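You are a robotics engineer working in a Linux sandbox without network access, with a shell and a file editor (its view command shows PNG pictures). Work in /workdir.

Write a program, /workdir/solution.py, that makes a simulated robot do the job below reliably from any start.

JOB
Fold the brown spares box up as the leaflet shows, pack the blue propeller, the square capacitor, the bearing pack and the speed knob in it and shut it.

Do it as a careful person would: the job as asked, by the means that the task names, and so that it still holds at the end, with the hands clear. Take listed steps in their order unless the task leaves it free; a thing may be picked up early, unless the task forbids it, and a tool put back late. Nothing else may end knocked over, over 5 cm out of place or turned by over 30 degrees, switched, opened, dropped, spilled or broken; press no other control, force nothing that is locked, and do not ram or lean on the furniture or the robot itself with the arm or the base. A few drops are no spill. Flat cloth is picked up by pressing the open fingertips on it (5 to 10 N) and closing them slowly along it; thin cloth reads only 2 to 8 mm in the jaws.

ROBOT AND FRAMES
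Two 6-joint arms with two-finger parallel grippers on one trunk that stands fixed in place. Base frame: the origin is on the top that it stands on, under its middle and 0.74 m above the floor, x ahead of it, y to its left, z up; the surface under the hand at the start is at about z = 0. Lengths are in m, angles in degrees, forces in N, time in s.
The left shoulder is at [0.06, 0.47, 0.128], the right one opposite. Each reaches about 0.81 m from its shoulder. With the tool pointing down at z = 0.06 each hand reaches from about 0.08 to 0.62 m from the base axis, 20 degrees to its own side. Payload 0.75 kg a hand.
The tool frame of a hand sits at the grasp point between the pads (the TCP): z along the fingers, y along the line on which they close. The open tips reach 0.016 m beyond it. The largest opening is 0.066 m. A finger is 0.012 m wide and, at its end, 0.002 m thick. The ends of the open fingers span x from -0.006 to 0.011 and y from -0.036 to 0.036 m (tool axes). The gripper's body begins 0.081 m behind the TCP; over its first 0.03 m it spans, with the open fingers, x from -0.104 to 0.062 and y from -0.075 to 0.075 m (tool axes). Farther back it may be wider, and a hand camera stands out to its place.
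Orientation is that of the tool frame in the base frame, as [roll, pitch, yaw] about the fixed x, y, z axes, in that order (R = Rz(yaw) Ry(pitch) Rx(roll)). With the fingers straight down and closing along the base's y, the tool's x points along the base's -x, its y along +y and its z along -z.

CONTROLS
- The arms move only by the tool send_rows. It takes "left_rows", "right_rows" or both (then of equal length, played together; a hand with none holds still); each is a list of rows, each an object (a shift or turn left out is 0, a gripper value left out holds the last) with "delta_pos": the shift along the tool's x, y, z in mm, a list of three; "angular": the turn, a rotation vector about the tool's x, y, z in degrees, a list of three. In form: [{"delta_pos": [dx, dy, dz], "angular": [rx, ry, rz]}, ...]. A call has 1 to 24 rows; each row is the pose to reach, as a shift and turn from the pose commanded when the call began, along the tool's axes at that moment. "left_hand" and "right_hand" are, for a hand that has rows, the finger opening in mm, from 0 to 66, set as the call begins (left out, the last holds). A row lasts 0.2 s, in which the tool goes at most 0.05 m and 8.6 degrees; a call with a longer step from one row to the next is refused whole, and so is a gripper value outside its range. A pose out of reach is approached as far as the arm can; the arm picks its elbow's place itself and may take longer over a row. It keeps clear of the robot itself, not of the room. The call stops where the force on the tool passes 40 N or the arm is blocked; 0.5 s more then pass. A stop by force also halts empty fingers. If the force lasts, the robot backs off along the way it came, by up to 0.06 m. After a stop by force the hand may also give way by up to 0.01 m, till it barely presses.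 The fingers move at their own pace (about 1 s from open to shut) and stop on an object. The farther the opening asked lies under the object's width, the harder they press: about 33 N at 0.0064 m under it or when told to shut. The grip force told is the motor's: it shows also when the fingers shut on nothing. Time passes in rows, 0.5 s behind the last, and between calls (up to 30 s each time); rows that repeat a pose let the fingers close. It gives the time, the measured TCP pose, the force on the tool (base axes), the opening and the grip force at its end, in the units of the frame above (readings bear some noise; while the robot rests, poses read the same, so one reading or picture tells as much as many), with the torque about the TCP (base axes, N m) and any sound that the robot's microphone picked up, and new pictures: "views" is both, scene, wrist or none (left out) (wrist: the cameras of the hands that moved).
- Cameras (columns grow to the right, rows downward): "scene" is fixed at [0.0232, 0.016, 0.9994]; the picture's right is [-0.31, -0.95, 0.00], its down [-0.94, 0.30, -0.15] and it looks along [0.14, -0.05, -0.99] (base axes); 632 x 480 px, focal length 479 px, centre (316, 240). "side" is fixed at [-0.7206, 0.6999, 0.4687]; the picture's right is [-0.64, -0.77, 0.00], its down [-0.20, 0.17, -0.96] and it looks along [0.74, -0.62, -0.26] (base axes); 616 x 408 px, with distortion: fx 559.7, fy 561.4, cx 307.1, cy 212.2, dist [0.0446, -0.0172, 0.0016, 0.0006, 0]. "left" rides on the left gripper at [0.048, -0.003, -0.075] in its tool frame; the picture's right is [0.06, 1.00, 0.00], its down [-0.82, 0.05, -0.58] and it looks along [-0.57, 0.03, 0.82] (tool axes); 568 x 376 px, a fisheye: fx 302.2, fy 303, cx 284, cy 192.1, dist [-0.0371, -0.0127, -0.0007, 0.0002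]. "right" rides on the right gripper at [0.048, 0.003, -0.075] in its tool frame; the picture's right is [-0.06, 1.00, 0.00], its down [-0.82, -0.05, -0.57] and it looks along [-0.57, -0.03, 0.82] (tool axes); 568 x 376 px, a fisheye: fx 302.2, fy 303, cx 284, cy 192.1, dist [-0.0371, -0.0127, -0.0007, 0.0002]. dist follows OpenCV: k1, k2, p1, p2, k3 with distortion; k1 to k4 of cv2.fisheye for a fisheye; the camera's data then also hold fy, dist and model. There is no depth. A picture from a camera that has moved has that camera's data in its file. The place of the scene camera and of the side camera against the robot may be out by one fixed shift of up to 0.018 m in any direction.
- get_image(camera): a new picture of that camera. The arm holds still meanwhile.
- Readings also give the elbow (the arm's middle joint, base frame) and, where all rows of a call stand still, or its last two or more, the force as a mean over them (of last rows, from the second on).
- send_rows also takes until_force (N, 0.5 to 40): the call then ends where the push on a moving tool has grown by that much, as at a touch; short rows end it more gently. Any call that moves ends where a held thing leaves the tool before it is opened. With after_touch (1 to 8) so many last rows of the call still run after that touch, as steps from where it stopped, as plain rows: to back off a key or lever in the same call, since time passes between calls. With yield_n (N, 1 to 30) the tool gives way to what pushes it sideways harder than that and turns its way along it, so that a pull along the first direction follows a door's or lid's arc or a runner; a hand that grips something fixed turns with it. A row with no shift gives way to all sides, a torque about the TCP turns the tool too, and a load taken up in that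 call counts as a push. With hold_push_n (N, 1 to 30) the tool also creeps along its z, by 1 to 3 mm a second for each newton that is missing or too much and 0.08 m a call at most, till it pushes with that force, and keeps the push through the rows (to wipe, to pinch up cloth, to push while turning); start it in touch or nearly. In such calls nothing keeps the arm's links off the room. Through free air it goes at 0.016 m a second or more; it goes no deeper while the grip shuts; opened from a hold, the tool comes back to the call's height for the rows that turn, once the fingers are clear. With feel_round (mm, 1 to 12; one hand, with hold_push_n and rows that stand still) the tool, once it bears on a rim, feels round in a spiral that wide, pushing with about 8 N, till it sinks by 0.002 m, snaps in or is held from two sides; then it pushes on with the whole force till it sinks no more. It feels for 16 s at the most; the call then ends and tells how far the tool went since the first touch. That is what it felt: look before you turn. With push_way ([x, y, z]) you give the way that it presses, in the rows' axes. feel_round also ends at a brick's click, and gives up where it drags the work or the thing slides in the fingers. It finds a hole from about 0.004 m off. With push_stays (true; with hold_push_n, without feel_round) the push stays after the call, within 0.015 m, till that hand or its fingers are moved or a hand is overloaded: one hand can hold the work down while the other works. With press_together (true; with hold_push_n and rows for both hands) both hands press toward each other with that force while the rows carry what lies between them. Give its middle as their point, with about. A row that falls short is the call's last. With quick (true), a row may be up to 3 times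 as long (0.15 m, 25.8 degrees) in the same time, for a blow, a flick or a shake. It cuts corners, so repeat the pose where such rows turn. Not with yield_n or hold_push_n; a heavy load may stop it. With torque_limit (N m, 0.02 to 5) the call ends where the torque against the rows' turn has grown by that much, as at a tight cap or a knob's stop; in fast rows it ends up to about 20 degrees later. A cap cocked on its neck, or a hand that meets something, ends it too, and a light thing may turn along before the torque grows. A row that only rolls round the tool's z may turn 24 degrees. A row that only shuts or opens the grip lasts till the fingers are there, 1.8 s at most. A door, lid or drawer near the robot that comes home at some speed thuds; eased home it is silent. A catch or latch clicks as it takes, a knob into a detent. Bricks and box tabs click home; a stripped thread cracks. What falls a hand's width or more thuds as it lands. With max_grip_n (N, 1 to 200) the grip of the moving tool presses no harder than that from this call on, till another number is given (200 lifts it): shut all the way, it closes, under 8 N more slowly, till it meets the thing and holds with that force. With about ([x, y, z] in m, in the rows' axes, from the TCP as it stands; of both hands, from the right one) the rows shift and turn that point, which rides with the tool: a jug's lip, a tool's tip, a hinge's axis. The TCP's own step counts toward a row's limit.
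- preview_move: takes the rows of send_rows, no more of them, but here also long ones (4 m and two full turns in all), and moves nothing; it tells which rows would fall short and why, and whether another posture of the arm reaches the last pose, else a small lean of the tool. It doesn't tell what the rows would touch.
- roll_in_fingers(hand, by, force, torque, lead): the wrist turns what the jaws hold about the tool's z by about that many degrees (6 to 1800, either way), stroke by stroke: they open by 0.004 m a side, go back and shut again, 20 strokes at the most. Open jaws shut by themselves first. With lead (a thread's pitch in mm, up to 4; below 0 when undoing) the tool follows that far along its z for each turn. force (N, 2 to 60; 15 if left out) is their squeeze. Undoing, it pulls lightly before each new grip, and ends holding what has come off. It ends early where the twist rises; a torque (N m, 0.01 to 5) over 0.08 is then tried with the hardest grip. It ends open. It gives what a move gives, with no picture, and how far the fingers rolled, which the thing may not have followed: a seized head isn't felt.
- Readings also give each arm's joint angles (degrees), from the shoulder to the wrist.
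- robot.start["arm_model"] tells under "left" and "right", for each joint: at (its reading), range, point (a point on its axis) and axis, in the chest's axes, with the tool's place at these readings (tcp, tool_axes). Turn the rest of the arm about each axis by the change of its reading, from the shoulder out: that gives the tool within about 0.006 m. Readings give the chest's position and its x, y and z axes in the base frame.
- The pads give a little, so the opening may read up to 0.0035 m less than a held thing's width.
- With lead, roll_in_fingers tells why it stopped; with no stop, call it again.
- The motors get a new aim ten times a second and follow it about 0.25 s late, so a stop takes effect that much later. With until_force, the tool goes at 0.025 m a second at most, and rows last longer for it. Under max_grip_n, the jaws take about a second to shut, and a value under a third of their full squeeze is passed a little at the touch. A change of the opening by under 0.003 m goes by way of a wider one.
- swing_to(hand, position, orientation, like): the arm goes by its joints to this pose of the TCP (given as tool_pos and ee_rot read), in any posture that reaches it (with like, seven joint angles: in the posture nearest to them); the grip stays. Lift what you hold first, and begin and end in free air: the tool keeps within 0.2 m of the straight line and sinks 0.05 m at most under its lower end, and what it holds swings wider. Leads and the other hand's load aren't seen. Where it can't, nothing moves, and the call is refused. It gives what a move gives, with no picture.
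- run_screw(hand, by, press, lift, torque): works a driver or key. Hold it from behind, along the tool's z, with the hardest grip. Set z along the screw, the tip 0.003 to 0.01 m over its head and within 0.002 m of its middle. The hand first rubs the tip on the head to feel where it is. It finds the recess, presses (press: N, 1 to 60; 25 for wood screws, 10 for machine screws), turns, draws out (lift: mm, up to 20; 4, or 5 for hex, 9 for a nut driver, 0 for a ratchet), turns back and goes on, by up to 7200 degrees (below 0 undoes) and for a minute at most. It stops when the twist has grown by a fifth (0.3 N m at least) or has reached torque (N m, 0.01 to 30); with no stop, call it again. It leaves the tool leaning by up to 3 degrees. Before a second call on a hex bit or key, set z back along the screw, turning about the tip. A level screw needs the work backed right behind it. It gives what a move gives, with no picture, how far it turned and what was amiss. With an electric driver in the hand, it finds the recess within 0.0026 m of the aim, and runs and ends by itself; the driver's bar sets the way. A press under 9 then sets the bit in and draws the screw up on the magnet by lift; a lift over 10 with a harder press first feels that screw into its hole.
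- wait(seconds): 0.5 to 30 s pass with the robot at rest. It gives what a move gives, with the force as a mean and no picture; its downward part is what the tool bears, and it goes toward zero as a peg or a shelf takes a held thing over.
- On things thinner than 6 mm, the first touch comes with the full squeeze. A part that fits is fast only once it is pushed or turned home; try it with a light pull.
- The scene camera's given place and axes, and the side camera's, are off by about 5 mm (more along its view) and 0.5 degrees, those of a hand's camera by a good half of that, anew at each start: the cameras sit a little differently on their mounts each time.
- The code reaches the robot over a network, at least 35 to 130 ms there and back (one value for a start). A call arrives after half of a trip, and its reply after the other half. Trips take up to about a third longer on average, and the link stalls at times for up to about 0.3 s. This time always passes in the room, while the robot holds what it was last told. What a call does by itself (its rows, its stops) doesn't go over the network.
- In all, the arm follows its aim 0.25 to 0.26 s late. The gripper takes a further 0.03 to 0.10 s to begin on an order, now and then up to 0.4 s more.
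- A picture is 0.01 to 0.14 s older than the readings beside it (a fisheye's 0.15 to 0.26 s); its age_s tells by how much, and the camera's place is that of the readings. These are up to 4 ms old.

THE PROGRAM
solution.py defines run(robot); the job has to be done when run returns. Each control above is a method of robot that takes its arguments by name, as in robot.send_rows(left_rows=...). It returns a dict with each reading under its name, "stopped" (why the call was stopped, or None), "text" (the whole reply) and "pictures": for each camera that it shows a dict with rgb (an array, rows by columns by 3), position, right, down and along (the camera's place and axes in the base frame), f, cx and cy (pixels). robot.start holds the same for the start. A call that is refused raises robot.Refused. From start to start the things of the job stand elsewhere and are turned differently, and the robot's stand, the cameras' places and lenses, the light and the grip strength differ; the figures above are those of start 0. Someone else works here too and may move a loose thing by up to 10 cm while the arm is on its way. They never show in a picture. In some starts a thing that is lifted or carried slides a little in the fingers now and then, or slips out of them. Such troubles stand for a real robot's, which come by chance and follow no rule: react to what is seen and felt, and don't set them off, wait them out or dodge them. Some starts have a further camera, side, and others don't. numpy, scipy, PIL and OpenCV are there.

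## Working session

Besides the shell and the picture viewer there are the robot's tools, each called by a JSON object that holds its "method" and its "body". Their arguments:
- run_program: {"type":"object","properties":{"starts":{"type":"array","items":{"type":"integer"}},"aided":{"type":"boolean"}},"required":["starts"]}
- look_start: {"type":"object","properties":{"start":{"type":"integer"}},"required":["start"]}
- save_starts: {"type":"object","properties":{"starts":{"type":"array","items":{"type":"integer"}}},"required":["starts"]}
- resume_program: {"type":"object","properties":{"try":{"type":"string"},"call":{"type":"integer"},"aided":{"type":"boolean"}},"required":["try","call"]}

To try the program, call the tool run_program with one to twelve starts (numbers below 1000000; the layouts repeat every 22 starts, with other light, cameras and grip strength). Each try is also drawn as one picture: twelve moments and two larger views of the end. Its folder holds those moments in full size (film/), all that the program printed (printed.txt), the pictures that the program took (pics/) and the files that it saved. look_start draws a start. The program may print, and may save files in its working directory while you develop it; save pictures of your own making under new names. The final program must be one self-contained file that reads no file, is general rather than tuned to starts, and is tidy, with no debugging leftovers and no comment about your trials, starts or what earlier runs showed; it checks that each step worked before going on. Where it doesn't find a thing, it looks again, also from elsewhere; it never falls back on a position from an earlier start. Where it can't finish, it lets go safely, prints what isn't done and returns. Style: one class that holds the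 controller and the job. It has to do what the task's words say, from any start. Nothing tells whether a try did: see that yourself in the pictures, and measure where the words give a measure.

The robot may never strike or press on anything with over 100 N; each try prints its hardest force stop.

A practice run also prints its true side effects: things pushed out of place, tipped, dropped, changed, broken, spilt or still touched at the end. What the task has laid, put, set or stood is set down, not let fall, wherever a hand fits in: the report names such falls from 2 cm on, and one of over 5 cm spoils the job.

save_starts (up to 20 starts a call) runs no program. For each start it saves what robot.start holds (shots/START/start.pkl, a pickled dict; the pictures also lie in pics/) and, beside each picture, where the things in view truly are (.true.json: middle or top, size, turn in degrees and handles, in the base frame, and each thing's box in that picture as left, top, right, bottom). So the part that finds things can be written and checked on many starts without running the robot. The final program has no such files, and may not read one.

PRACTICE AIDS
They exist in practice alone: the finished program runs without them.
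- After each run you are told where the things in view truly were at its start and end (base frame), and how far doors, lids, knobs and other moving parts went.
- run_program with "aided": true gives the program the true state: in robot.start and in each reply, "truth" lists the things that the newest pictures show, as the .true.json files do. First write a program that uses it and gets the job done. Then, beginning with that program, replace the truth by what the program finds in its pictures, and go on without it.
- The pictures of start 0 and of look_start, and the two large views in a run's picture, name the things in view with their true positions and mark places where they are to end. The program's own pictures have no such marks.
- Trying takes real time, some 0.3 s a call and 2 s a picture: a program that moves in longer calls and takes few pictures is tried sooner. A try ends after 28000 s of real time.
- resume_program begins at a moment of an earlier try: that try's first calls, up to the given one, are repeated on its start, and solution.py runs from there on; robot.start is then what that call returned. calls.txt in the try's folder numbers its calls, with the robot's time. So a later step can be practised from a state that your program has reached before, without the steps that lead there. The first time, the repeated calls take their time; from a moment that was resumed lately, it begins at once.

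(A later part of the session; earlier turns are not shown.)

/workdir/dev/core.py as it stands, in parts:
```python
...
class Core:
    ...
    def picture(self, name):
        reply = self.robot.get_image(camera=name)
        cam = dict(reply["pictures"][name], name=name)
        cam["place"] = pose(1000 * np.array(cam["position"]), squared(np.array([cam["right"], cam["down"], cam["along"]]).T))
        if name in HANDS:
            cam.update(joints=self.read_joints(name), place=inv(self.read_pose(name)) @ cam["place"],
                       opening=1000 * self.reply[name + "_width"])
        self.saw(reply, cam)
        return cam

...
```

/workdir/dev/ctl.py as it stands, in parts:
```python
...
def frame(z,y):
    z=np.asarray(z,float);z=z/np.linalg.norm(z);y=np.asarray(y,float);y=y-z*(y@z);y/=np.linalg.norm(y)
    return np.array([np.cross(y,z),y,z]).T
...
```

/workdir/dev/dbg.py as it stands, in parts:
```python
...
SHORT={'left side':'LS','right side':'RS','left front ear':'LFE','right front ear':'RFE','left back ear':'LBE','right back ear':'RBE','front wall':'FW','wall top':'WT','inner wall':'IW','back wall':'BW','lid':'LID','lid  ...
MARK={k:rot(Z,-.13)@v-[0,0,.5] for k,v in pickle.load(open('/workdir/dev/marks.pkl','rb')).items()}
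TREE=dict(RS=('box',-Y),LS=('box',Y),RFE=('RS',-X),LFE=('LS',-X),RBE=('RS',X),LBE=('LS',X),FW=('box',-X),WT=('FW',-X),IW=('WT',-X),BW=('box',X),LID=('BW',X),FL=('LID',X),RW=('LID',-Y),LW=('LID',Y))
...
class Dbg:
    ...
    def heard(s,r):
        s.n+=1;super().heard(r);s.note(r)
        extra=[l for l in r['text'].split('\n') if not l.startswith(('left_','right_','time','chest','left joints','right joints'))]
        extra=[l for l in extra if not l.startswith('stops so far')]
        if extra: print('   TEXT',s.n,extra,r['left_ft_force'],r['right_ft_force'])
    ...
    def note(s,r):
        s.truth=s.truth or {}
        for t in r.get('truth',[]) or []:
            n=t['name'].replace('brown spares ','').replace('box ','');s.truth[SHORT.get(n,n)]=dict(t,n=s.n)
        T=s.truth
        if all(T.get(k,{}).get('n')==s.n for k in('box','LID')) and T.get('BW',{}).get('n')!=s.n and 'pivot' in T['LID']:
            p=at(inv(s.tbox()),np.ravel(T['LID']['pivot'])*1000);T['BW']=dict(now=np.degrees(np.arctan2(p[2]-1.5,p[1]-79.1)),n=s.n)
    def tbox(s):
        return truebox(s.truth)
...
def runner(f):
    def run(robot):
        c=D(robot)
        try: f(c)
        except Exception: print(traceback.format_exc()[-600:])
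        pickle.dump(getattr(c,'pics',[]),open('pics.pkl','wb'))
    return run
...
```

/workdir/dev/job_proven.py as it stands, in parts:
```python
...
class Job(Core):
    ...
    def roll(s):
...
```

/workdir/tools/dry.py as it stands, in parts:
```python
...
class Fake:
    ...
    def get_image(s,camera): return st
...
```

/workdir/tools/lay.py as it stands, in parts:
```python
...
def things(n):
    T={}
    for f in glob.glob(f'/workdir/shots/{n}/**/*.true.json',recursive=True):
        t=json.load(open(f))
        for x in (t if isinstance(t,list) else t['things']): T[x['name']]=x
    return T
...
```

View /workdir/view/a.png

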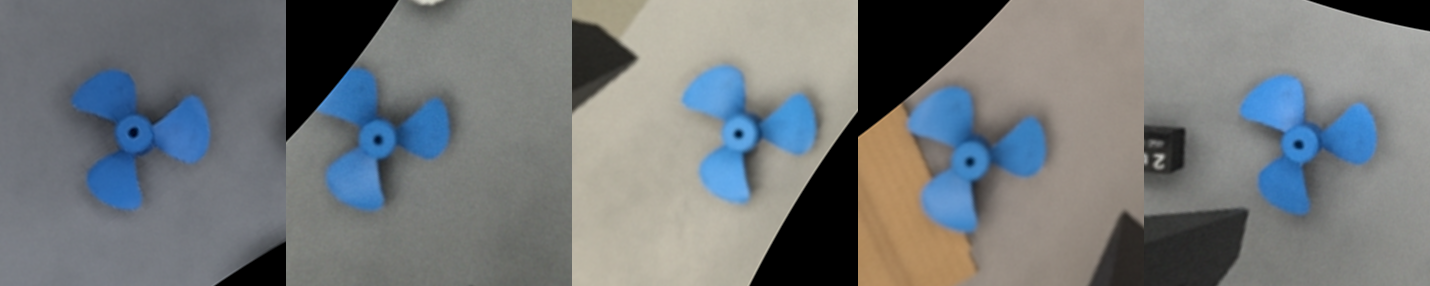

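```bash
cd /workdir && cat > dev/main.py <<'E'
"""Folds the spares box, packs the four spares in it and shuts it.

Lengths are in mm, angles in degrees, forces in N.  The bench frame is the robot's base frame,
mirrored in y if need be so that the front of the box faces -y.  The arm on that side is the front
hand, the other one the back hand.  The box frame lies under the middle of the box's floor, with y
toward the lid; FAR and NEAR are its +x and -x sides.

A crease that is held for some seconds keeps about 0.6 of its angle, so panels are folded well past
the angle at which they are to stay.
"""
import itertools
import re

import cv2
import numpy as np
from scipy.ndimage import map_coordinates
from scipy.spatial.transform import Rotation

X, Y, Z = np.eye(3)
NO_FORCE = np.zeros(3)
HANDS = ("left", "right")
FAR, NEAR = 1, -1
BACK, FRONT = 1, -1

# The arms' soft joints: lag from friction (degrees), sag (degrees per N m), stiffness (N m per radian).
JOINTS = [0, 1, 3, 4, 5, 6]
LAG = np.array([0.33, 0.17, 0.45, 0.155, 0.125, 0.30])
LAG_PER_LOAD = np.array([0, 0.07, 0, 0, 0, 0])
SAG_PER_LOAD = np.array([0, 0.142, 0.14, 0, 0.4, 0])
STIFFNESS = np.array([64., 230, 200, 100, 140, 10])

# Tool frame: the point between the fingertips, and points that bound the rest of the gripper.
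TIP = np.array([3.3, 0, 16.6])
HULL = np.array([(x, y, z) for z in (-81, -140) for x, reach in ((-104, 22), (-65, 22), (-28, 72), (30, 72), (62, 15))
                 for y in np.linspace(-reach, reach, 5)])


def both_halves(half):
    return half + [(-x, y) for x, y in reversed(half)]


def blank_panels():
    """The flat blank: for each panel its parent, a point on its crease, the crease's axis and its outline."""
    panels = {
        "floor": (None, (0, 0), X, both_halves([(86.5, -79.2), (86.5, 79.1)])),
        "front": ("floor", (0, -79.2), -X, both_halves([(88, -127.1), (88, -79.2)])),
        "rim": ("front", (0, -127.1), -X, both_halves([(84.9, -133.8), (84.9, -127.1)])),
        "inner": ("rim", (0, -133.8), -X, both_halves([(28, -179.3), (31, -181.6), (64, -181.6), (67, -179.3),
                                                       (80.7, -179.3), (83.5, -133.8)])),
        "back": ("floor", (0, 79.1), X, both_halves([(88, 79.1), (88, 127.1)])),
        "lid": ("back", (0, 127.1), X, both_halves([(81.7, 127.1), (81.7, 275)])),
        "flap": ("lid", (0, 275), X, both_halves([(77, 275), (65, 315)]))}
    for d in (FAR, NEAR):
        side = [(86.5, -75.7), (134.7, -75.7), (134.7, 75.7), (86.5, 75.7)]
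        wing = [(81.7, 134), (96, 141), (110, 158), (121.5, 178), (121.5, 255), (81.7, 267)]
        panels["side", d] = ("floor", (d * 86.5, 0), -d * Y, np.multiply(side, (d, 1)))
        panels["wing", d] = ("lid", (d * 81.7, 0), -d * Y, np.multiply(wing, (d, 1)))
        for e, end in ((FRONT, 134.8), (BACK, 131.5)):
            ear = [(90, 75.7), (132.5, 75.7), (132.5, end - 19.7), (121.5, end), (90, end)]
            panels["ear", d, e] = (("side", d), (0, e * 75.7), e * X, np.multiply(ear, (d, e)))
    return panels


def unit(v):
    v = np.asarray(v, float)
    return v / (np.linalg.norm(v, axis=-1, keepdims=True) + 1e-12)


def rot(axis, degrees):
    x, y, z = axis
    k = np.array([[0, -z, y], [z, 0, -x], [-y, x, 0]])
    a = np.radians(degrees)
    return np.eye(3) + np.sin(a) * k + (1 - np.cos(a)) * k @ k


def pose(p=(0, 0, 0), r=np.eye(3)):
    m = np.eye(4)
    m[:3, :3], m[:3, 3] = r, p
    return m


def lying(x, y, yaw):
    return pose([x, y, 0], rot(Z, yaw))


def inv(m):
    return pose(-m[:3, :3].T @ m[:3, 3], m[:3, :3].T)


def at(m, points):
    return np.asarray(points) @ m[:3, :3].T + m[:3, 3]


def hinge(point, axis, degrees):
    r = rot(axis, degrees)
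    return pose(point - r @ point, r)


def arc(point, axis, start, end, m):
    """The poses through which m passes as it turns about a hinge."""
    angles = np.linspace(start, end, int(np.ceil(abs(end - start) / 6)) + 1)[1:]
    return [hinge(point, axis, a) @ m for a in angles]


def twist(x):
    return pose(x[:3], Rotation.from_rotvec(x[3:6], degrees=True).as_matrix())


def turn_of(m):
    return Rotation.from_matrix(m[:3, :3]).as_rotvec(degrees=True)


def squared(columns):
    u, _, v = np.linalg.svd(np.array(columns).T)
    return u @ v


def blend(a, b, t):
    r = a[:3, :3] @ Rotation.from_rotvec(t * turn_of(inv(a) @ b), degrees=True).as_matrix()
    return pose((1 - t) * a[:3, 3] + t * b[:3, 3], r)


def hand(p, yaw=90, lean=0, finger=0, tilt=0):
    """The tool pose that puts a fingertip at p.

    At yaw 0 the jaws close along y; lean lays the wrist toward -y and tilt toward +x; finger is the
    tip's distance from the middle of the jaws.
    """
    r = rot(Y, tilt) @ rot(X, lean) @ rot(Z, yaw) @ np.diag([-1., 1, -1])
    return pose(p - r @ (TIP + finger * Y), r)


def drawn_back(m, distance):
    return m @ pose(-distance * Z)


def along_outline(outline, step=5):
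    """Points along a closed outline and its direction at each; the direction is zero at the corners."""
    points, ways = [], []
    for a, b in zip(np.array(outline), np.roll(outline, -1, 0)):
        for t in np.linspace(0, 1, max(1, int(np.linalg.norm(b - a) / step)), endpoint=False):
            points.append([*(a + t * (b - a)), 0])
            ways.append([*unit(b - a) * (t > 0), 0])
    return np.array(points), np.array(ways)


def spun(part, times):
    return np.vstack([np.array(part) @ rot(Z, 360 * k / times)[:2, :2].T for k in range(times)])


def fill(image, outline, value=1):
    return cv2.fillPoly(image, [np.int32(np.round(16 * outline[:, :2]))], value, shift=4)


PANELS = blank_panels()
EDGES = {name: along_outline(panel[3]) for name, panel in PANELS.items()}
WORK_PLACE = np.array([185., -40, 4])

# Each spare: its outline, the turn after which it looks the same, the ways across it in which the jaws
# can close (direction, width), and where it goes in the box (x, y, direction of the jaws).
BLADE = [(12, -6), (33, -17), (43, -21), (50, -15), (53.5, 0), (51, 14), (46, 24), (39, 26), (30, 20), (21, 8),
         (12, 6), (6.5, 11.3)]
SPARES = {
    "speed knob": dict(outline=spun([(17, 0)], 24), period=5, across=[(a, 34) for a in range(0, 180, 30)],
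                       goal=(14, -44, 0)),
    "square capacitor": dict(outline=spun([(19, -15), (19, 15)], 2), period=180, across=[(90, 30), (0, 38)],
                             goal=(53, -15, 90)),
    "bearing pack": dict(outline=spun([(22.5, -17), (22.5, 17)], 2), period=180, across=[(90, 34), (0, 45)],
                         goal=(51, 30, 90)),
    "blue propeller": dict(outline=spun(BLADE, 3), period=120, across=[(a, 26) for a in (36, 156, 96)],
                           goal=(-22, 13, 96))}

# The part of the bench that is searched, as a grid of points.
CELL = 1.5
BENCH = np.dstack(np.meshgrid(np.arange(-180, 540, CELL), np.arange(-660, 660, CELL), [0.]))


class Trouble(Exception):
    """A step did not go as planned."""


class BoxPacker:
    def __init__(self, robot):
        self.robot = robot
        self.reply = robot.start
        self.build_arms(1)
        self.offset = {h: np.zeros(6) for h in HANDS}
        self.mount = {name: np.zeros(6) for name in (*HANDS, "scene")}
        self.grey = {name: self.grey_of(robot.start["pictures"][name]["rgb"]) for name in self.mount}
        self.aim, self.sent, self.lag, self.push = {}, {}, {}, {}
        for h in HANDS:
            self.take_over(h)
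        self.place = WORK_PLACE.copy()
        self.fold = {name: np.zeros(1) for name in PANELS}
        self.spares = {}
        self.bare = np.zeros(BENCH.shape[:2], bool)
        self.album = []
        self.clicked = False

    # ------------------------------------------------------------------ the arms' model

    def build_arms(self, sign):
        """Sets up the bench frame, with y multiplied by sign, and both arms' kinematics in it."""
        start = self.robot.start
        self.mirror = np.diag([1., sign, 1, 1])
        self.back, self.front = HANDS[::sign]
        chest = self.mirror @ pose(1000 * np.array(start["chest position"]), squared(start["chest axes"]))
        self.arm = {}
        for h in HANDS:
            m = start["arm_model"][h]
            self.arm[h] = dict(at=np.array(m["at"])[JOINTS], range=np.array(m["range"])[JOINTS],
                               point=at(chest, 1000 * np.array(m["point"])[JOINTS]),
                               axis=sign * unit(np.array(m["axis"])[JOINTS]) @ chest[:3, :3].T,
                               tool=chest @ pose(1000 * np.array(m["tcp"]), squared(m["tool_axes"])) @ self.mirror)

    def mirrored(self, m):
        return self.mirror @ m @ self.mirror

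    def chain(self, h, q):
        """The tool's pose, and a point on each joint's axis and its direction."""
        arm, m, points, ways = self.arm[h], np.eye(4), [], []
        for point, axis, angle in zip(arm["point"], arm["axis"], q - arm["at"]):
            points.append(at(m, point))
            ways.append(m[:3, :3] @ axis)
            m = m @ hinge(point, axis, angle)
        return m @ arm["tool"], np.array(points), np.array(ways)

    def solve(self, h, goal, q):
        q = np.array(q, float)
        for _ in range(50):
            m, points, ways = self.chain(h, q)
            miss = np.r_[(goal[:3, 3] - m[:3, 3]) / 1000, np.radians(turn_of(goal @ inv(m)))]
            if abs(miss).max() < 2e-5:
                break
            jac = np.vstack([np.cross(ways, m[:3, 3] - points).T / 1000, ways.T])
            step = np.degrees(np.linalg.solve(jac.T @ jac + 1e-6 * np.eye(6), jac.T @ miss))
            q += step * min(1, 15 / abs(step).max())
        return q

    def posture(self, h, goal, near):
        """The joint readings, close to those given, at which the tool truly is at goal; None if there are none."""
        q = self.solve(h, goal, near + self.offset[h])
        reached = np.linalg.norm(self.chain(h, q)[0][:3, 3] - goal[:3, 3]) < 0.5
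        q -= self.offset[h]
        low, high = self.arm[h]["range"].T
        return q if reached and (q > low + 1.5).all() and (q < high - 1.5).all() else None

    def is_handy(self, h, goal):
        """Whether the arm reaches goal with room to its own shoulder and to the mast."""
        shoulder = self.arm[h]["point"][1]
        out = at(goal, -200 * Z) - shoulder
        bearing = np.degrees(np.arctan2(out[1], out[0])) * self.arm[h]["axis"][0][2]
        q = self.posture(h, goal, np.array([bearing, 10, 80, 0, 90, 0]))
        body = np.vstack([at(goal, HULL), at(goal, TIP)])
        return (q is not None and abs(q[5]) < 165 and q[4] < 121 and 215 < np.linalg.norm(out) < 585
                and np.hypot(body[:, 0], body[:, 1]).min() > 45 and body[:, 2].min() > 0)

    def read_pose(self, h):
        r = Rotation.from_euler("xyz", self.reply[h + "_ee_rot"], degrees=True).as_matrix()
        return self.mirrored(pose(1000 * np.array(self.reply[h + "_tool_pos"]), r))

    def read_joints(self, h):
        return self.solve(h, self.read_pose(h), np.array(self.reply[h + "_joint angles"])[JOINTS])

    def opening(self, h):
        return 1000 * self.reply[h + "_width"]

    def tool(self, h):
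        """Where the tool is."""
        return self.chain(h, self.read_joints(h) + self.offset[h])[0]

    def goal(self, h):
        """Where the tool is meant to be."""
        return self.chain(h, self.aim[h] + self.offset[h])[0]

    def command(self, h, q, lag=0, push=NO_FORCE):
        """The base-frame pose to command so that the soft joints come to rest at q, pushing with a force."""
        m, points, ways = self.chain(h, q)
        masses = (((points[1] + points[2]) / 2, 0.8, 1), ((points[2] + points[4]) / 2, 0.75, 2),
                  (at(m, [-10, 0, -125]), 0.9, 5))
        load = -0.00981 * sum(kg * np.cross(ways, p - points)[:, 2] * (np.arange(6) <= last) for p, kg, last in masses)
        press = np.degrees(np.cross(ways, at(m, TIP) - points) @ (push + Z) / 1000 / STIFFNESS)
        return self.mirrored(self.chain(h, q + lag * (LAG + LAG_PER_LOAD * abs(load)) - SAG_PER_LOAD * load + press)[0])

    # ------------------------------------------------------------------ moving

    def call(self, control, **arguments):
        self.reply = getattr(self.robot, control)(**arguments)
        self.clicked |= "click" in self.reply["text"]

    def take_over(self, h):
        """Goes on from where the arm has stopped."""
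        self.aim[h], self.lag[h], self.push[h] = self.read_joints(h), np.zeros(6), NO_FORCE
        self.sent[h] = self.command(h, self.aim[h])

    def anchor(self, h):
        """Rows are relative; this makes the pose that they start from a known one."""
        self.call("swing_to", hand=h, position=(self.sent[h][:3, 3] / 1000).tolist(),
                  orientation=Rotation.from_matrix(self.sent[h][:3, :3]).as_euler("xyz", degrees=True).tolist(),
                  like=np.insert(self.aim[h], 2, 0).tolist())

    def plan_rows(self, h, poses, push):
        q, lag, sent, rows = self.aim[h], self.lag[h], self.sent[h], []
        for i, m in enumerate(poses):
            new = self.posture(h, m, q)
            if new is None:
                raise Trouble(f"the {h} hand cannot reach its pose")
            q, lag = new, np.clip(lag + (new - q) / 0.1, -1, 1)
            force = self.push[h] + (push - self.push[h]) * min(1, (i + 1) / 3)
            wanted = self.command(h, q, lag, force)
            sent = blend(sent, wanted, 8.4 / max(8.4, np.linalg.norm(turn_of(inv(sent) @ wanted))))
            rows.append((sent, q, lag, force))
        return rows

    def move(self, paths, speed=150, spin=35, grip=None, push=None, hold=0, carrying=False):
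        """Takes hands along paths of bench-frame poses; grip and push give openings and lasting forces by hand."""
        grip, push = grip or {}, push or {}
        paths = {h: [self.goal(h), *np.reshape(paths.get(h, self.goal(h)), (-1, 4, 4))] for h in {*paths, *grip, *push}}
        poses = {h: [] for h in paths}
        for legs in zip(*(zip(path, path[1:]) for path in paths.values())):
            seconds = max(max(np.linalg.norm(a[:3, 3] - b[:3, 3]) / speed, np.linalg.norm(turn_of(inv(a) @ b)) / spin)
                          for a, b in legs)
            count = max(1, int(np.ceil(seconds / 0.2 - 0.05)))
            for h, (a, b) in zip(paths, legs):
                poses[h] += [blend(a, b, (k + 1) / count) for k in range(count)]
        rows = {h: self.plan_rows(h, p + p[-1:] * max(hold, 3 - len(p) if push else 0), push.get(h, self.push[h]))
                for h, p in poses.items()}
        self.play(rows, grip, carrying)

    def play(self, rows, grip, carrying):
        first, count = 0, max(map(len, rows.values()))
        while first < count:
            arguments = {h + "_hand": float(np.clip(width, 0, 66)) for h, width in grip.items()}
            for h in rows:
                part = rows[h][first:first + 24]
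                steps = [inv(self.sent[h]) @ row[0] for row in part]
                arguments[h + "_rows"] = [{"delta_pos": s[:3, 3].tolist(), "angular": turn_of(s).tolist()} for s in steps]
            self.call("send_rows", **arguments)
            for h in rows:
                self.sent[h], self.aim[h], self.lag[h], self.push[h] = rows[h][first:first + 24][-1]
            stop = self.reply["stopped"]
            if stop and "left the tool" in stop and not carrying:
                first = min(first + int(re.search(r"row (\d+)", stop + " row 24")[1]), count - 1)
                for h in HANDS:
                    rows.setdefault(h, [(self.sent[h], self.aim[h], self.lag[h], self.push[h])] * count)
                    self.take_over(h)
            elif stop or "out of reach" in self.reply["text"]:
                for h in HANDS:
                    self.take_over(h)
                raise Trouble(stop or "a pose was out of reach")
            else:
                first, grip = first + 24, {}

    @property
    def box(self):
        return lying(*self.place)

    def go(self, h, path=None, grip=None, push=None, **options):
        """Moves one hand; the path and the force are in the box frame."""
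        self.move({h: self.goal(h) if path is None else self.box @ path}, grip=None if grip is None else {h: grip},
                  push=None if push is None else {h: self.box[:3, :3] @ push}, **options)

    def here(self, h):
        return inv(self.box) @ self.goal(h)

    def tip(self, h):
        return at(inv(self.box) @ self.tool(h), TIP)

    def pause(self, seconds):
        self.call("wait", seconds=seconds)

    def rise(self, h, height=70):
        """Eases off any push, then goes straight up."""
        m = self.here(h)
        up = pose(max(0, height - at(m, TIP)[2]) * Z) @ m
        self.go(h, [m] * (4 if self.push[h].any() else 0) + [up], push=NO_FORCE)

    def travel(self, h, goal, **options):
        """Goes to a bench-frame pose through free air, turning the wrist the way that stays within its range."""
        middle = (at(self.goal(h), TIP) + at(goal, TIP)) / 2
        wide = np.linalg.norm(turn_of(inv(self.goal(h)) @ goal)) > 80
        self.move({h: [hand(middle, 60 if h == self.front else -60)] * int(wide) + [goal]}, **options)

    def stand_by(self, h):
        end = FRONT if h == self.front else BACK
        self.rise(h, 150)
        self.travel(h, hand([265, 420 * end, 190], 0), speed=200)

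    # ------------------------------------------------------------------ seeing

    @staticmethod
    def grey_of(rgb):
        """The tint in which a camera shows grey things."""
        pixels = cv2.blur(np.float32(rgb), (5, 5)).reshape(-1, 3)
        light = pixels.mean(1)
        grey = (light > 25) & (np.ptp(pixels, axis=1) < 0.34 * light)
        return np.median(pixels[grey] / light[grey, None], 0)

    def picture(self, name):
        view = dict(self.robot.get_image(camera=name)["pictures"][name], name=name, place=self.place)
        seat = self.mirror @ pose(1000 * np.array(view["position"]), squared([view[k] for k in ("right", "down", "along")]))
        if name in HANDS:
            view.update(joints=self.read_joints(name), opening=self.opening(name))
            seat = inv(self.read_pose(name)) @ seat
        red, green, blue = cv2.split(cv2.GaussianBlur(np.float32(view["rgb"] / self.grey[name]), (0, 0), 0.8))
        light = red + green + blue
        warm = (red - blue) / (light + 10)
        dark = light < 0.5 * np.percentile(light, 75)
        card = np.clip((warm - 0.075) / 0.035, -1, 1)
        card[(card < 0) & (dark | (warm < -0.08))] = 0
        return dict(view, seat=seat, light=light, warm=warm, green=(green - red) / (light + 10), dark=dark, card=card)

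    def camera(self, view):
        name = view["name"]
        m = view["seat"] @ twist(self.mount[name])
        return self.chain(name, view["joints"] + self.offset[name])[0] @ m if name in HANDS else m

    def pixels(self, view, points):
        """Where bench-frame points show in a picture."""
        x, y, z = np.moveaxis(at(inv(self.camera(view)), points), -1, 0)
        k = view.get("dist", np.zeros(5))
        if view.get("model") == "fisheye":
            r = np.hypot(x, y) + 1e-9
            t = np.minimum(np.arctan2(r, z), 1.45)
            s = t * np.polyval([*k[3::-1], 1], t * t) / r
            a, b = x * s, y * s
        else:
            a, b = x / z, y / z
            r2 = a * a + b * b
            s = np.polyval([k[4], k[1], k[0], 1], r2)
            a, b = (a * s + 2 * k[2] * a * b + k[3] * (r2 + 2 * a * a), b * s + 2 * k[3] * a * b + k[2] * (r2 + 2 * b * b))
        return np.stack([view["f"] * a + view["cx"], view.get("fy", view["f"]) * b + view["cy"]], -1)

    def from_above(self, view, image, grid):
        """An image of a view resampled on a grid of points; NaN outside the picture and behind the fingers."""
        top = cv2.remap(np.float32(image), np.float32(self.pixels(view, grid)), None, cv2.INTER_LINEAR, borderValue=np.nan)
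        if view["name"] in HANDS:
            x, y, z = np.moveaxis(at(inv(self.camera(view)), grid) @ view["seat"][:3, :3].T, -1, 0)
            top[((x < -0.38 * z) & (45 * abs(y) > (8 - view["opening"] / 2) * x)) | (np.hypot(x, y) > 1.2 * z)] = np.nan
        return top

    @staticmethod
    def match(evidence, grid, outlines, yaws, margin):
        """The score (2 at best) and the x, y and yaw at which a shape has most evidence inside and least around it."""
        evidence = cv2.GaussianBlur(np.nan_to_num(evidence), (0, 0), 1.0)
        reach = int((max(np.linalg.norm(o, axis=1).max() for o in outlines) + margin) / CELL) + 2
        best = (-np.inf, None)
        for yaw in yaws:
            inside = np.zeros((2 * reach + 1,) * 2, np.uint8)
            for outline in outlines:
                fill(inside, outline @ rot(Z, yaw)[:2, :2].T / CELL + reach)
            around = (cv2.distanceTransform(1 - inside, cv2.DIST_L2, 5) < margin / CELL) & (inside == 0)
            scores = cv2.filter2D(evidence, -1, inside / inside.sum() - around / around.sum(), borderType=cv2.BORDER_CONSTANT)
            if scores.max() > best[0]:
                best = (scores.max(), np.array([*grid.reshape(-1, 3)[scores.argmax(), :2], yaw]))
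        return best

    def panel(self, name, **angles):
        """Takes points of the flat blank to where they are in the box frame, at the known or the given angles."""
        parent, point, axis, _ = PANELS[name]
        if parent is None:
            return np.eye(4)
        return self.panel(parent, **angles) @ hinge([*point, 1.5], axis, angles.get(name, self.angle(name)))

    def angle(self, name):
        return self.fold[name][0]

    def card_edges(self, place):
        """Points along every panel's edge, on its outer and on its inner face, and the edge's direction."""
        frames = [lying(*place) @ self.panel(name) for name in EDGES]
        faces = [np.vstack([at(m, p + z * Z) for m, (p, _) in zip(frames, EDGES.values())]) for z in (0, 3)]
        return np.array(faces), np.vstack([way @ m[:3, :3].T for m, (_, way) in zip(frames, EDGES.values())])

    def silhouette(self, view):
        mask = np.zeros(view["card"].shape, np.uint8)
        for face in self.pixels(view, self.card_edges(view["place"])[0]):
            for outline in np.split(face, np.cumsum([len(p) for p, _ in EDGES.values()])[:-1]):
                fill(mask, outline)
        return mask

    def find_edges(self, view, reach):
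        """Pairs points on the model's silhouette with card edges within reach pixels of them."""
        faces, ways = self.card_edges(view["place"])
        uv, mask = self.pixels(view, faces), self.silhouette(view)
        across = unit(self.pixels(view, faces[0] + ways) - uv[0])[:, ::-1] * [1, -1]
        index, normal = np.tile(np.arange(len(ways)), 2), np.vstack([across, -across])
        face = (uv[:, index] * normal).sum(-1).argmax(0)
        start = uv[face, index]

        def probe(image, steps, order):
            spots = start[:, None] + np.array(steps)[:, None] * normal[:, None]
            return map_coordinates(np.float32(image), [spots[..., 1], spots[..., 0]], order=order, cval=np.nan)

        keep = (probe(mask, [-4, -2, 2, 4, 7], 0) == [1, 1, 0, 0, 0]).all(1)
        index, normal, face, start = index[keep], normal[keep], face[keep], start[keep]
        steps = np.arange(-reach - 4, reach + 5)
        warm, card = probe(np.clip(view["warm"], -0.02, 0.17), steps, 1), probe(view["card"], steps, 1)
        drop = np.nan_to_num(warm[:, 3:-5] - warm[:, 5:-3])
        good = (card[:, :-8] > 0.3) & (card[:, 8:] < -0.5) & (drop > 0.015)
        k = (drop * good * (1 - 0.5 * (steps[4:-4] / reach) ** 2))[:, 1:-1].argmax(1) + 1
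        before, peak, after = (drop[np.arange(len(k)), k + j] for j in (-1, 0, 1))
        shift = k - reach + np.clip(0.5 * (after - before) / np.maximum(2 * peak - before - after, 1e-6), -1, 1)
        keep = good[np.arange(len(k)), k]
        return face[keep], index[keep], (start + shift[:, None] * normal)[keep], normal[keep]

    def fit(self, views, unknowns, reaches):
        """Adjusts arrays in place, each given with its spread, until the model's edges lie on the pictures'.

        Returns the share of the edges that then fit, for each view.
        """
        slots = [(array, i) for array, _ in unknowns for i in range(len(array))]
        spread = np.concatenate([np.broadcast_to(s, len(array)) for array, s in unknowns])
        moved = np.zeros(len(slots))

        def misses():
            faces = {key: self.card_edges(place)[0] for key, place in {id(v["place"]): v["place"] for v in views}.items()}
            return [((found - self.pixels(v, faces[id(v["place"])][face, index])) * normal).sum(1)
                    for v, (face, index, found, normal) in zip(views, pairs)]

        for reach in reaches:
            pairs = [self.find_edges(v, reach if v["name"] in HANDS else max(3, reach // 2)) for v in views]
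            miss, slopes = np.concatenate(misses()), []
            for array, i in slots:
                array[i] += 0.01
                slopes.append((miss - np.concatenate(misses())) / 0.01)
                array[i] -= 0.01
            jac, step = np.array(slopes).T, np.zeros(len(slots))
            for scale in (reach, reach / 2, reach / 4, reach / 6):
                weight = 0.1 / (1 + ((miss - jac @ step) / max(scale, 1)) ** 2)
                step = np.linalg.solve(jac.T @ (jac * weight[:, None]) + np.diag(spread ** -2.),
                                       jac.T @ (weight * miss) - moved / spread ** 2)
            for (array, i), change in zip(slots, step):
                array[i] += change
            moved += step
        return np.array([(abs(m) < 2.5).sum() / (len(m) + 5) for m in misses()])

    def survey(self, h, *creases):
        """Measures where the box is, and the angles of creases, each given as (panel, expected, least, most)."""
        self.go(h, hold=2)
        views = [self.picture(h), self.picture("scene")]
        for name, expected, _, _ in creases:
            self.fold[name][0] = expected
        for name, expected, least, most in creases:
            def cover(angle):
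                self.fold[name][0] = angle
                return sum((v["card"] * self.silhouette(v)).sum() for v in views) - 4 * abs(angle - expected)

            self.fold[name][0] = max([expected, *range(least, most + 1, 4)], key=cover)
        unknowns = [(self.place, [20, 20, 8]), *((self.fold[crease[0]], 6) for crease in creases)]
        for reaches in ((16, 10, 6, 4), (70, 50, 30, 16, 10, 6, 4)):
            if self.fit(views, unknowns, reaches).max() > 0.55:
                return
        raise Trouble("the box does not look as it should")

    def look_from(self, h, point, distance, attitudes):
        """Aims a hand's camera at a point in the first handy attitude (yaw, lean, tilt); None if there is none."""
        for yaw, lean, tilt in attitudes:
            m = hand(point, yaw, lean, 0, tilt) @ pose(TIP - [48, 0, -75] - distance * unit([-0.4, 0, 1]))
            if self.is_handy(h, m) and self.sprawl(m) < 150:
                self.travel(h, m, grip={h: 66}, hold=3)
                return self.picture(h)
        return None

    @staticmethod
    def sprawl(m):
        """How far the gripper sticks out toward the things that stand along the long sides of the bench."""
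        body = at(m, np.vstack([HULL, TIP]))
        return (abs(body[:, 0] - 150) - 0.7 * body[:, 2]).max()

    # ------------------------------------------------------------------ getting ready

    def find_blank(self):
        """Finds the flat blank in the scene picture, with the arms out of the way."""
        for h in HANDS:
            self.stand_by(h)
        for _ in range(3):
            view = self.picture("scene")
            score, place = self.match(self.from_above(view, view["card"], BENCH), BENCH,
                                      [np.array(p[3]) for p in PANELS.values()], range(-180, 180, 4), 25)
            if score > 0.9:
                self.place = view["place"] = place
                self.fit([view], [(place, 20)], (20, 12, 6))
                return view
        raise Trouble("the flat box is not in sight")

    def calibrate(self, attitudes):
        """Finds the blank, and from pictures of it the errors of the joint readings and of the cameras' mounts."""
        for _ in range(3):
            views = [self.find_blank()]
            for h, end in ((self.front, FRONT), (self.back, BACK)):
                for yaw, lean, tilt, out, distance in attitudes:
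                    point = np.clip(at(self.box, [0, 40 + end * out, 0]), [130, -200, 0], [220, 30 + 100 * (end + 1), 0])
                    views.append(self.look_from(h, point, distance, [(-end * yaw, -end * (lean + more), tilt * share)
                                                                     for more, share in ((0, 1), (12, 0.5), (25, 0))]))
                self.stand_by(h)
            views = [v for v in views if v]
            places = {id(v["place"]): v["place"] for v in self.album + views}
            unknowns = [*((place, 30) for place in places.values()), (self.mount["scene"], [15] * 3 + [0.6] * 3)]
            for h in HANDS:
                unknowns += [(self.offset[h], 2), (self.mount[h], [2] * 3 + [0.3] * 3)]
            before = [array.copy() for array, _ in unknowns]
            shares = self.fit(self.album + views, unknowns, (60, 45, 30, 20, 12, 8, 5, 4))
            if np.percentile(shares[-len(views):], 20) > 0.6:
                self.album += views
                self.place = self.place.copy()
                return
            for (array, _), old in zip(unknowns, before):
                array[:] = old
        raise Trouble("the pictures of the flat box do not agree")

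    def get_bearings(self):
        for h in HANDS:
            self.anchor(h)
        self.find_blank()
        if abs(self.place[2]) > 90:
            self.build_arms(-1)
        self.calibrate([(0, 0, 20, 130, 300), (45, 25, -15, 90, 290), (90, -10, 0, 150, 280), (140, 25, 10, 90, 290),
                        (75, 15, 25, 110, 320)])

    # ------------------------------------------------------------------ the spares

    def spot(self, view, names, around, reach):
        """The best match for each named spare within reach of a point; also notes where the bench is bare."""
        low = np.maximum(0, (around[:2] - reach - BENCH[0, 0, :2]) / CELL).astype(int)
        window = np.s_[low[1]:low[1] + int(2 * reach / CELL), low[0]:low[0] + int(2 * reach / CELL)]
        grid = BENCH[window] + 11 * Z
        light, warm, green = (self.from_above(view, view[k], grid) for k in ("light", "warm", "green"))
        grey = (abs(warm) < 0.06) & (abs(green) < 0.04)
        light = light / np.median(np.append(light[grey & (self.from_above(view, view["dark"], grid) < 0.5)], 400))
        signs = {"blue propeller": (-warm - 0.12) / 0.05,
                 "bearing pack": np.minimum(green - 0.06, green + warm - 0.01) / 0.03,
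                 "square capacitor": np.minimum((0.55 - light) / 0.1, (0.08 - np.maximum(abs(warm), abs(green))) / 0.02),
                 "speed knob": np.minimum((light - 1.15) / 0.08, (0.08 - np.maximum(abs(warm), abs(green))) / 0.02)}
        self.bare[window] |= grey & (light > 0.65) & (light < 1.25)
        found = {}
        for name in names:
            sign = np.nan_to_num(np.clip(signs[name], -1, 1))
            sign = cv2.morphologyEx(np.float32(sign), cv2.MORPH_CLOSE, np.ones((5, 5), np.uint8))
            found[name] = self.match(sign, grid, [SPARES[name]["outline"]], range(0, SPARES[name]["period"], 5), 8)
        return found

    def look_down(self, point, distance):
        attitudes = [(yaw, lean, tilt) for lean in (-10, 5, 20, -30) for tilt in (0, -15, 15, -28, 28) for yaw in (90, 45, 135)]
        return self.look_from(self.front, np.array([*point[:2], 0]), distance, attitudes)

    def search(self, names):
        """Looks over the bench in front of the box, and farther afield while a spare is still missing."""
        near = [(260, -420), (300, -220), (180, -130), (70, -220), (180, -320)]
        wide = [(-20, -250), (120, -20), (300, -20), (420, -200), (420, -400), (280, -560)]
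        best = dict.fromkeys(names, (0, None))
        self.bare[:] = False
        self.rise(self.front, 150)
        for point in np.array(near + wide, float):
            if tuple(point) in wide and min(score for score, _ in best.values()) > 1.4:
                break
            view = self.look_down(point, 330)
            for name, found in self.spot(view, names, point, 220).items() if view else ():
                best[name] = max(best[name], found, key=lambda f: f[0])
        for name, (score, place) in best.items():
            if score < 1.1:
                raise Trouble(f"the {name} is not in sight")
            self.spares[name] = place

    def locate(self, name):
        """Looks closely at a spare, following it if it is not where it was last seen."""
        for _ in range(4):
            last = self.spares[name]
            view = self.look_down(last, 220)
            score, place = self.spot(view, [name], last, 170)[name] if view else (0, None)
            if score < 1.2:
                self.search([name])
                continue
            self.spares[name] = place
            if np.linalg.norm(place[:2] - last[:2]) < 20:
                return
        raise Trouble(f"the {name} cannot be seen well enough")

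    def run(self):
        steps = self.steps()
        for i, (_, step) in enumerate(steps):
            try:
                step()
            except (Trouble, self.robot.Refused) as trouble:
                print(f"Stopped, because {trouble}. Not done: {'; '.join(what for what, _ in steps[i:])}.")
                return


def run(robot):
    BoxPacker(robot).run()
E
cat > dev/trace.py <<'E'
import sys,pickle,traceback,time,os
sys.path.insert(0,'/workdir/dev')
from main import *
import dbg
np.set_printoptions(precision=1,suppress=True,linewidth=200)
class Spy(dbg.Dbg):
    def __init__(s,robot): s.r=robot;s.start=robot.start;s.Refused=robot.Refused;s.n=0;s.truth={};s.note(robot.start)
    def __getattr__(s,k):
        def f(**a):
            s.n+=1;r=getattr(s.r,k)(**a);s.note(r)
            if k!='get_image':
                ex=[l[:150] for l in r['text'].split('\n') if not l.startswith(('left_','right_','time','chest','left joints','right joints','stops so far'))]
                if ex: print('   TEXT',s.n,ex,where())
            return r
        return f
def where(): return '/'.join(f'{f.name}:{f.lineno}' for f in traceback.extract_stack() if f.filename.endswith('main.py') and f.name not in('go','move','play','call','run','<lambda>','retry'))
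class T(BoxPacker):
    def tplace(s):
        B=s.mirror@s.robot.tbox();y=B[:3,1];return np.array([B[0,3],B[1,3],np.degrees(np.arctan2(-y[0],y[1]))])
    def tang(s):
        t=s.robot.truth;o={}
        for k,v in t.items():
            if 'now' in v and s.robot.n-v['n']<2:
                if k[0] in 'LR' and k!='LID': k='fn'[(k[0]=='R')!=(s.mirror[1,1]>0)]+k[1:]
                o[k]=v['now']
        return o
    def state(s):
        if 'box' not in s.robot.truth: return ''
        A=s.tang();old=s.__dict__.setdefault('shown',{});ch={k:v for k,v in A.items() if abs(v-old.get(k,0))>2.5};old.update(ch)
        return f"err {s.place-s.tplace()} "+(f"tilt{s.robot.truth['box']['tilt']} " if s.robot.truth['box']['tilt'] else '')+' '.join(f'{k}={v:.0f}' for k,v in ch.items())
    def log(s,tag,h=None):
        h=h or s.front;s.picture(h);s.picture('scene')
        print(s.robot.n,tag,'tip',s.tip(h),'d',s.tip(h)-at(s.here(h),TIP),'w %.1f'%s.opening(h),s.state())
    def picture(s,name):
        v=super().picture(name)
        PICS.append(dict({k:x for k,x in v.items() if k not in('light','warm','green','dark','card','rgb')},jpg=cv2.imencode('.png',v['rgb'])[1],n=s.robot.n,truth=dict(s.robot.truth),cam=s.camera(v),place=s.place.copy(),fold={k:a.copy() for k,a in s.fold.items()},where=where()))
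        return v
    def fit(s,*a): s.shares=super().fit(*a);return s.shares
    def calibrate(s,*a):
        try: super().calibrate(*a)
        finally: print(s.robot.n,'calib',s.place,s.state(),(s.shares*100).astype(int),'\n   ',*[s.offset[h] for h in HANDS],*[s.mount[h][:3] for h in HANDS])
    def survey(s,h,*c,**k):
        try: return super().survey(h,*c,**k)
        finally: print(s.robot.n,'survey',(s.shares*100).astype(int),*[f'{"".join(map(str,x[0]))}~{s.angle(x[0]):.0f}' for x in c],s.state())
    def terr(s,name):
        t=s.robot.truth.get(name)
        if not t or name not in s.spares: return s.spares.get(name)
        p=at(s.mirror,np.array(t['centre'])*1000);e=s.spares[name]-[p[0],p[1],t['yaw']*s.mirror[1,1]];P=SPARES[name]['period'];e[2]=(e[2]+P/2)%P-P/2;return e
    def spot(s,*a):
        f=super().spot(*a)
        for k,v in f.items(): s.__dict__.setdefault('sc',{}).setdefault(k,[]).append(int(100*v[0]))
        return f
    def search(s,names):
        s.sc={}
        try: super().search(names)
        finally: print(s.robot.n,'search',*[f'{n.split()[1][:4]} {max(s.sc.get(n,[0]))}/{len(s.sc.get(n,[]))} {s.terr(n)}' for n in names])
    def locate(s,name):
        s.sc={}
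        try: super().locate(name)
        finally: print(s.robot.n,'locate',name,s.spares[name],s.sc.get(name),'err',s.terr(name))
PICS=[]
def make(first=0,last=99,load=None,extra=None,cls=T):
    def run(robot):
        sys.stdout=open('out.txt','w',buffering=1);spy=Spy(robot);t0=time.time()
        if load:
            s=cls.__new__(cls);s.__dict__.update(pickle.load(open(f'/workdir/runs/{load}/state{first-1}.pkl','rb')));s.robot=spy;spy.n=s.n;spy.truth=s.truth
        else: s=cls(spy)
        try:
            for i,(what,step) in list(enumerate(s.steps()))[first:last+1]:
                step();print(f'== {i} {what} @{spy.n} t={s.reply["time"]:.0f} real={time.time()-t0:.0f}');s.n=spy.n;s.truth=spy.truth
                pickle.dump({k:v for k,v in s.__dict__.items() if k!='robot' and (k!='album' or i<2)},open(f'state{i}.pkl','wb'))
            if extra: extra(s)
        except Exception: print('FAIL @',spy.n,'\n'.join(l for l in traceback.format_exc().split('\n')[3:] if not l.startswith('    ')).replace('File "/workdir/dev/main.py", ','').replace('\n',';'))
        pickle.dump(dict(pics=PICS,**{k:getattr(s,k) for k in('offset','mount','grey','mirror','arm','front','back')}),open('pics.pkl','wb'))
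    return run
E
mv dev/trace.py dev/spy.py; df -h /workdir | tail -1; du -sh runs
```

```text
/dev/vda        252G  3.1G   79G   4% /
1.6G	runs
```

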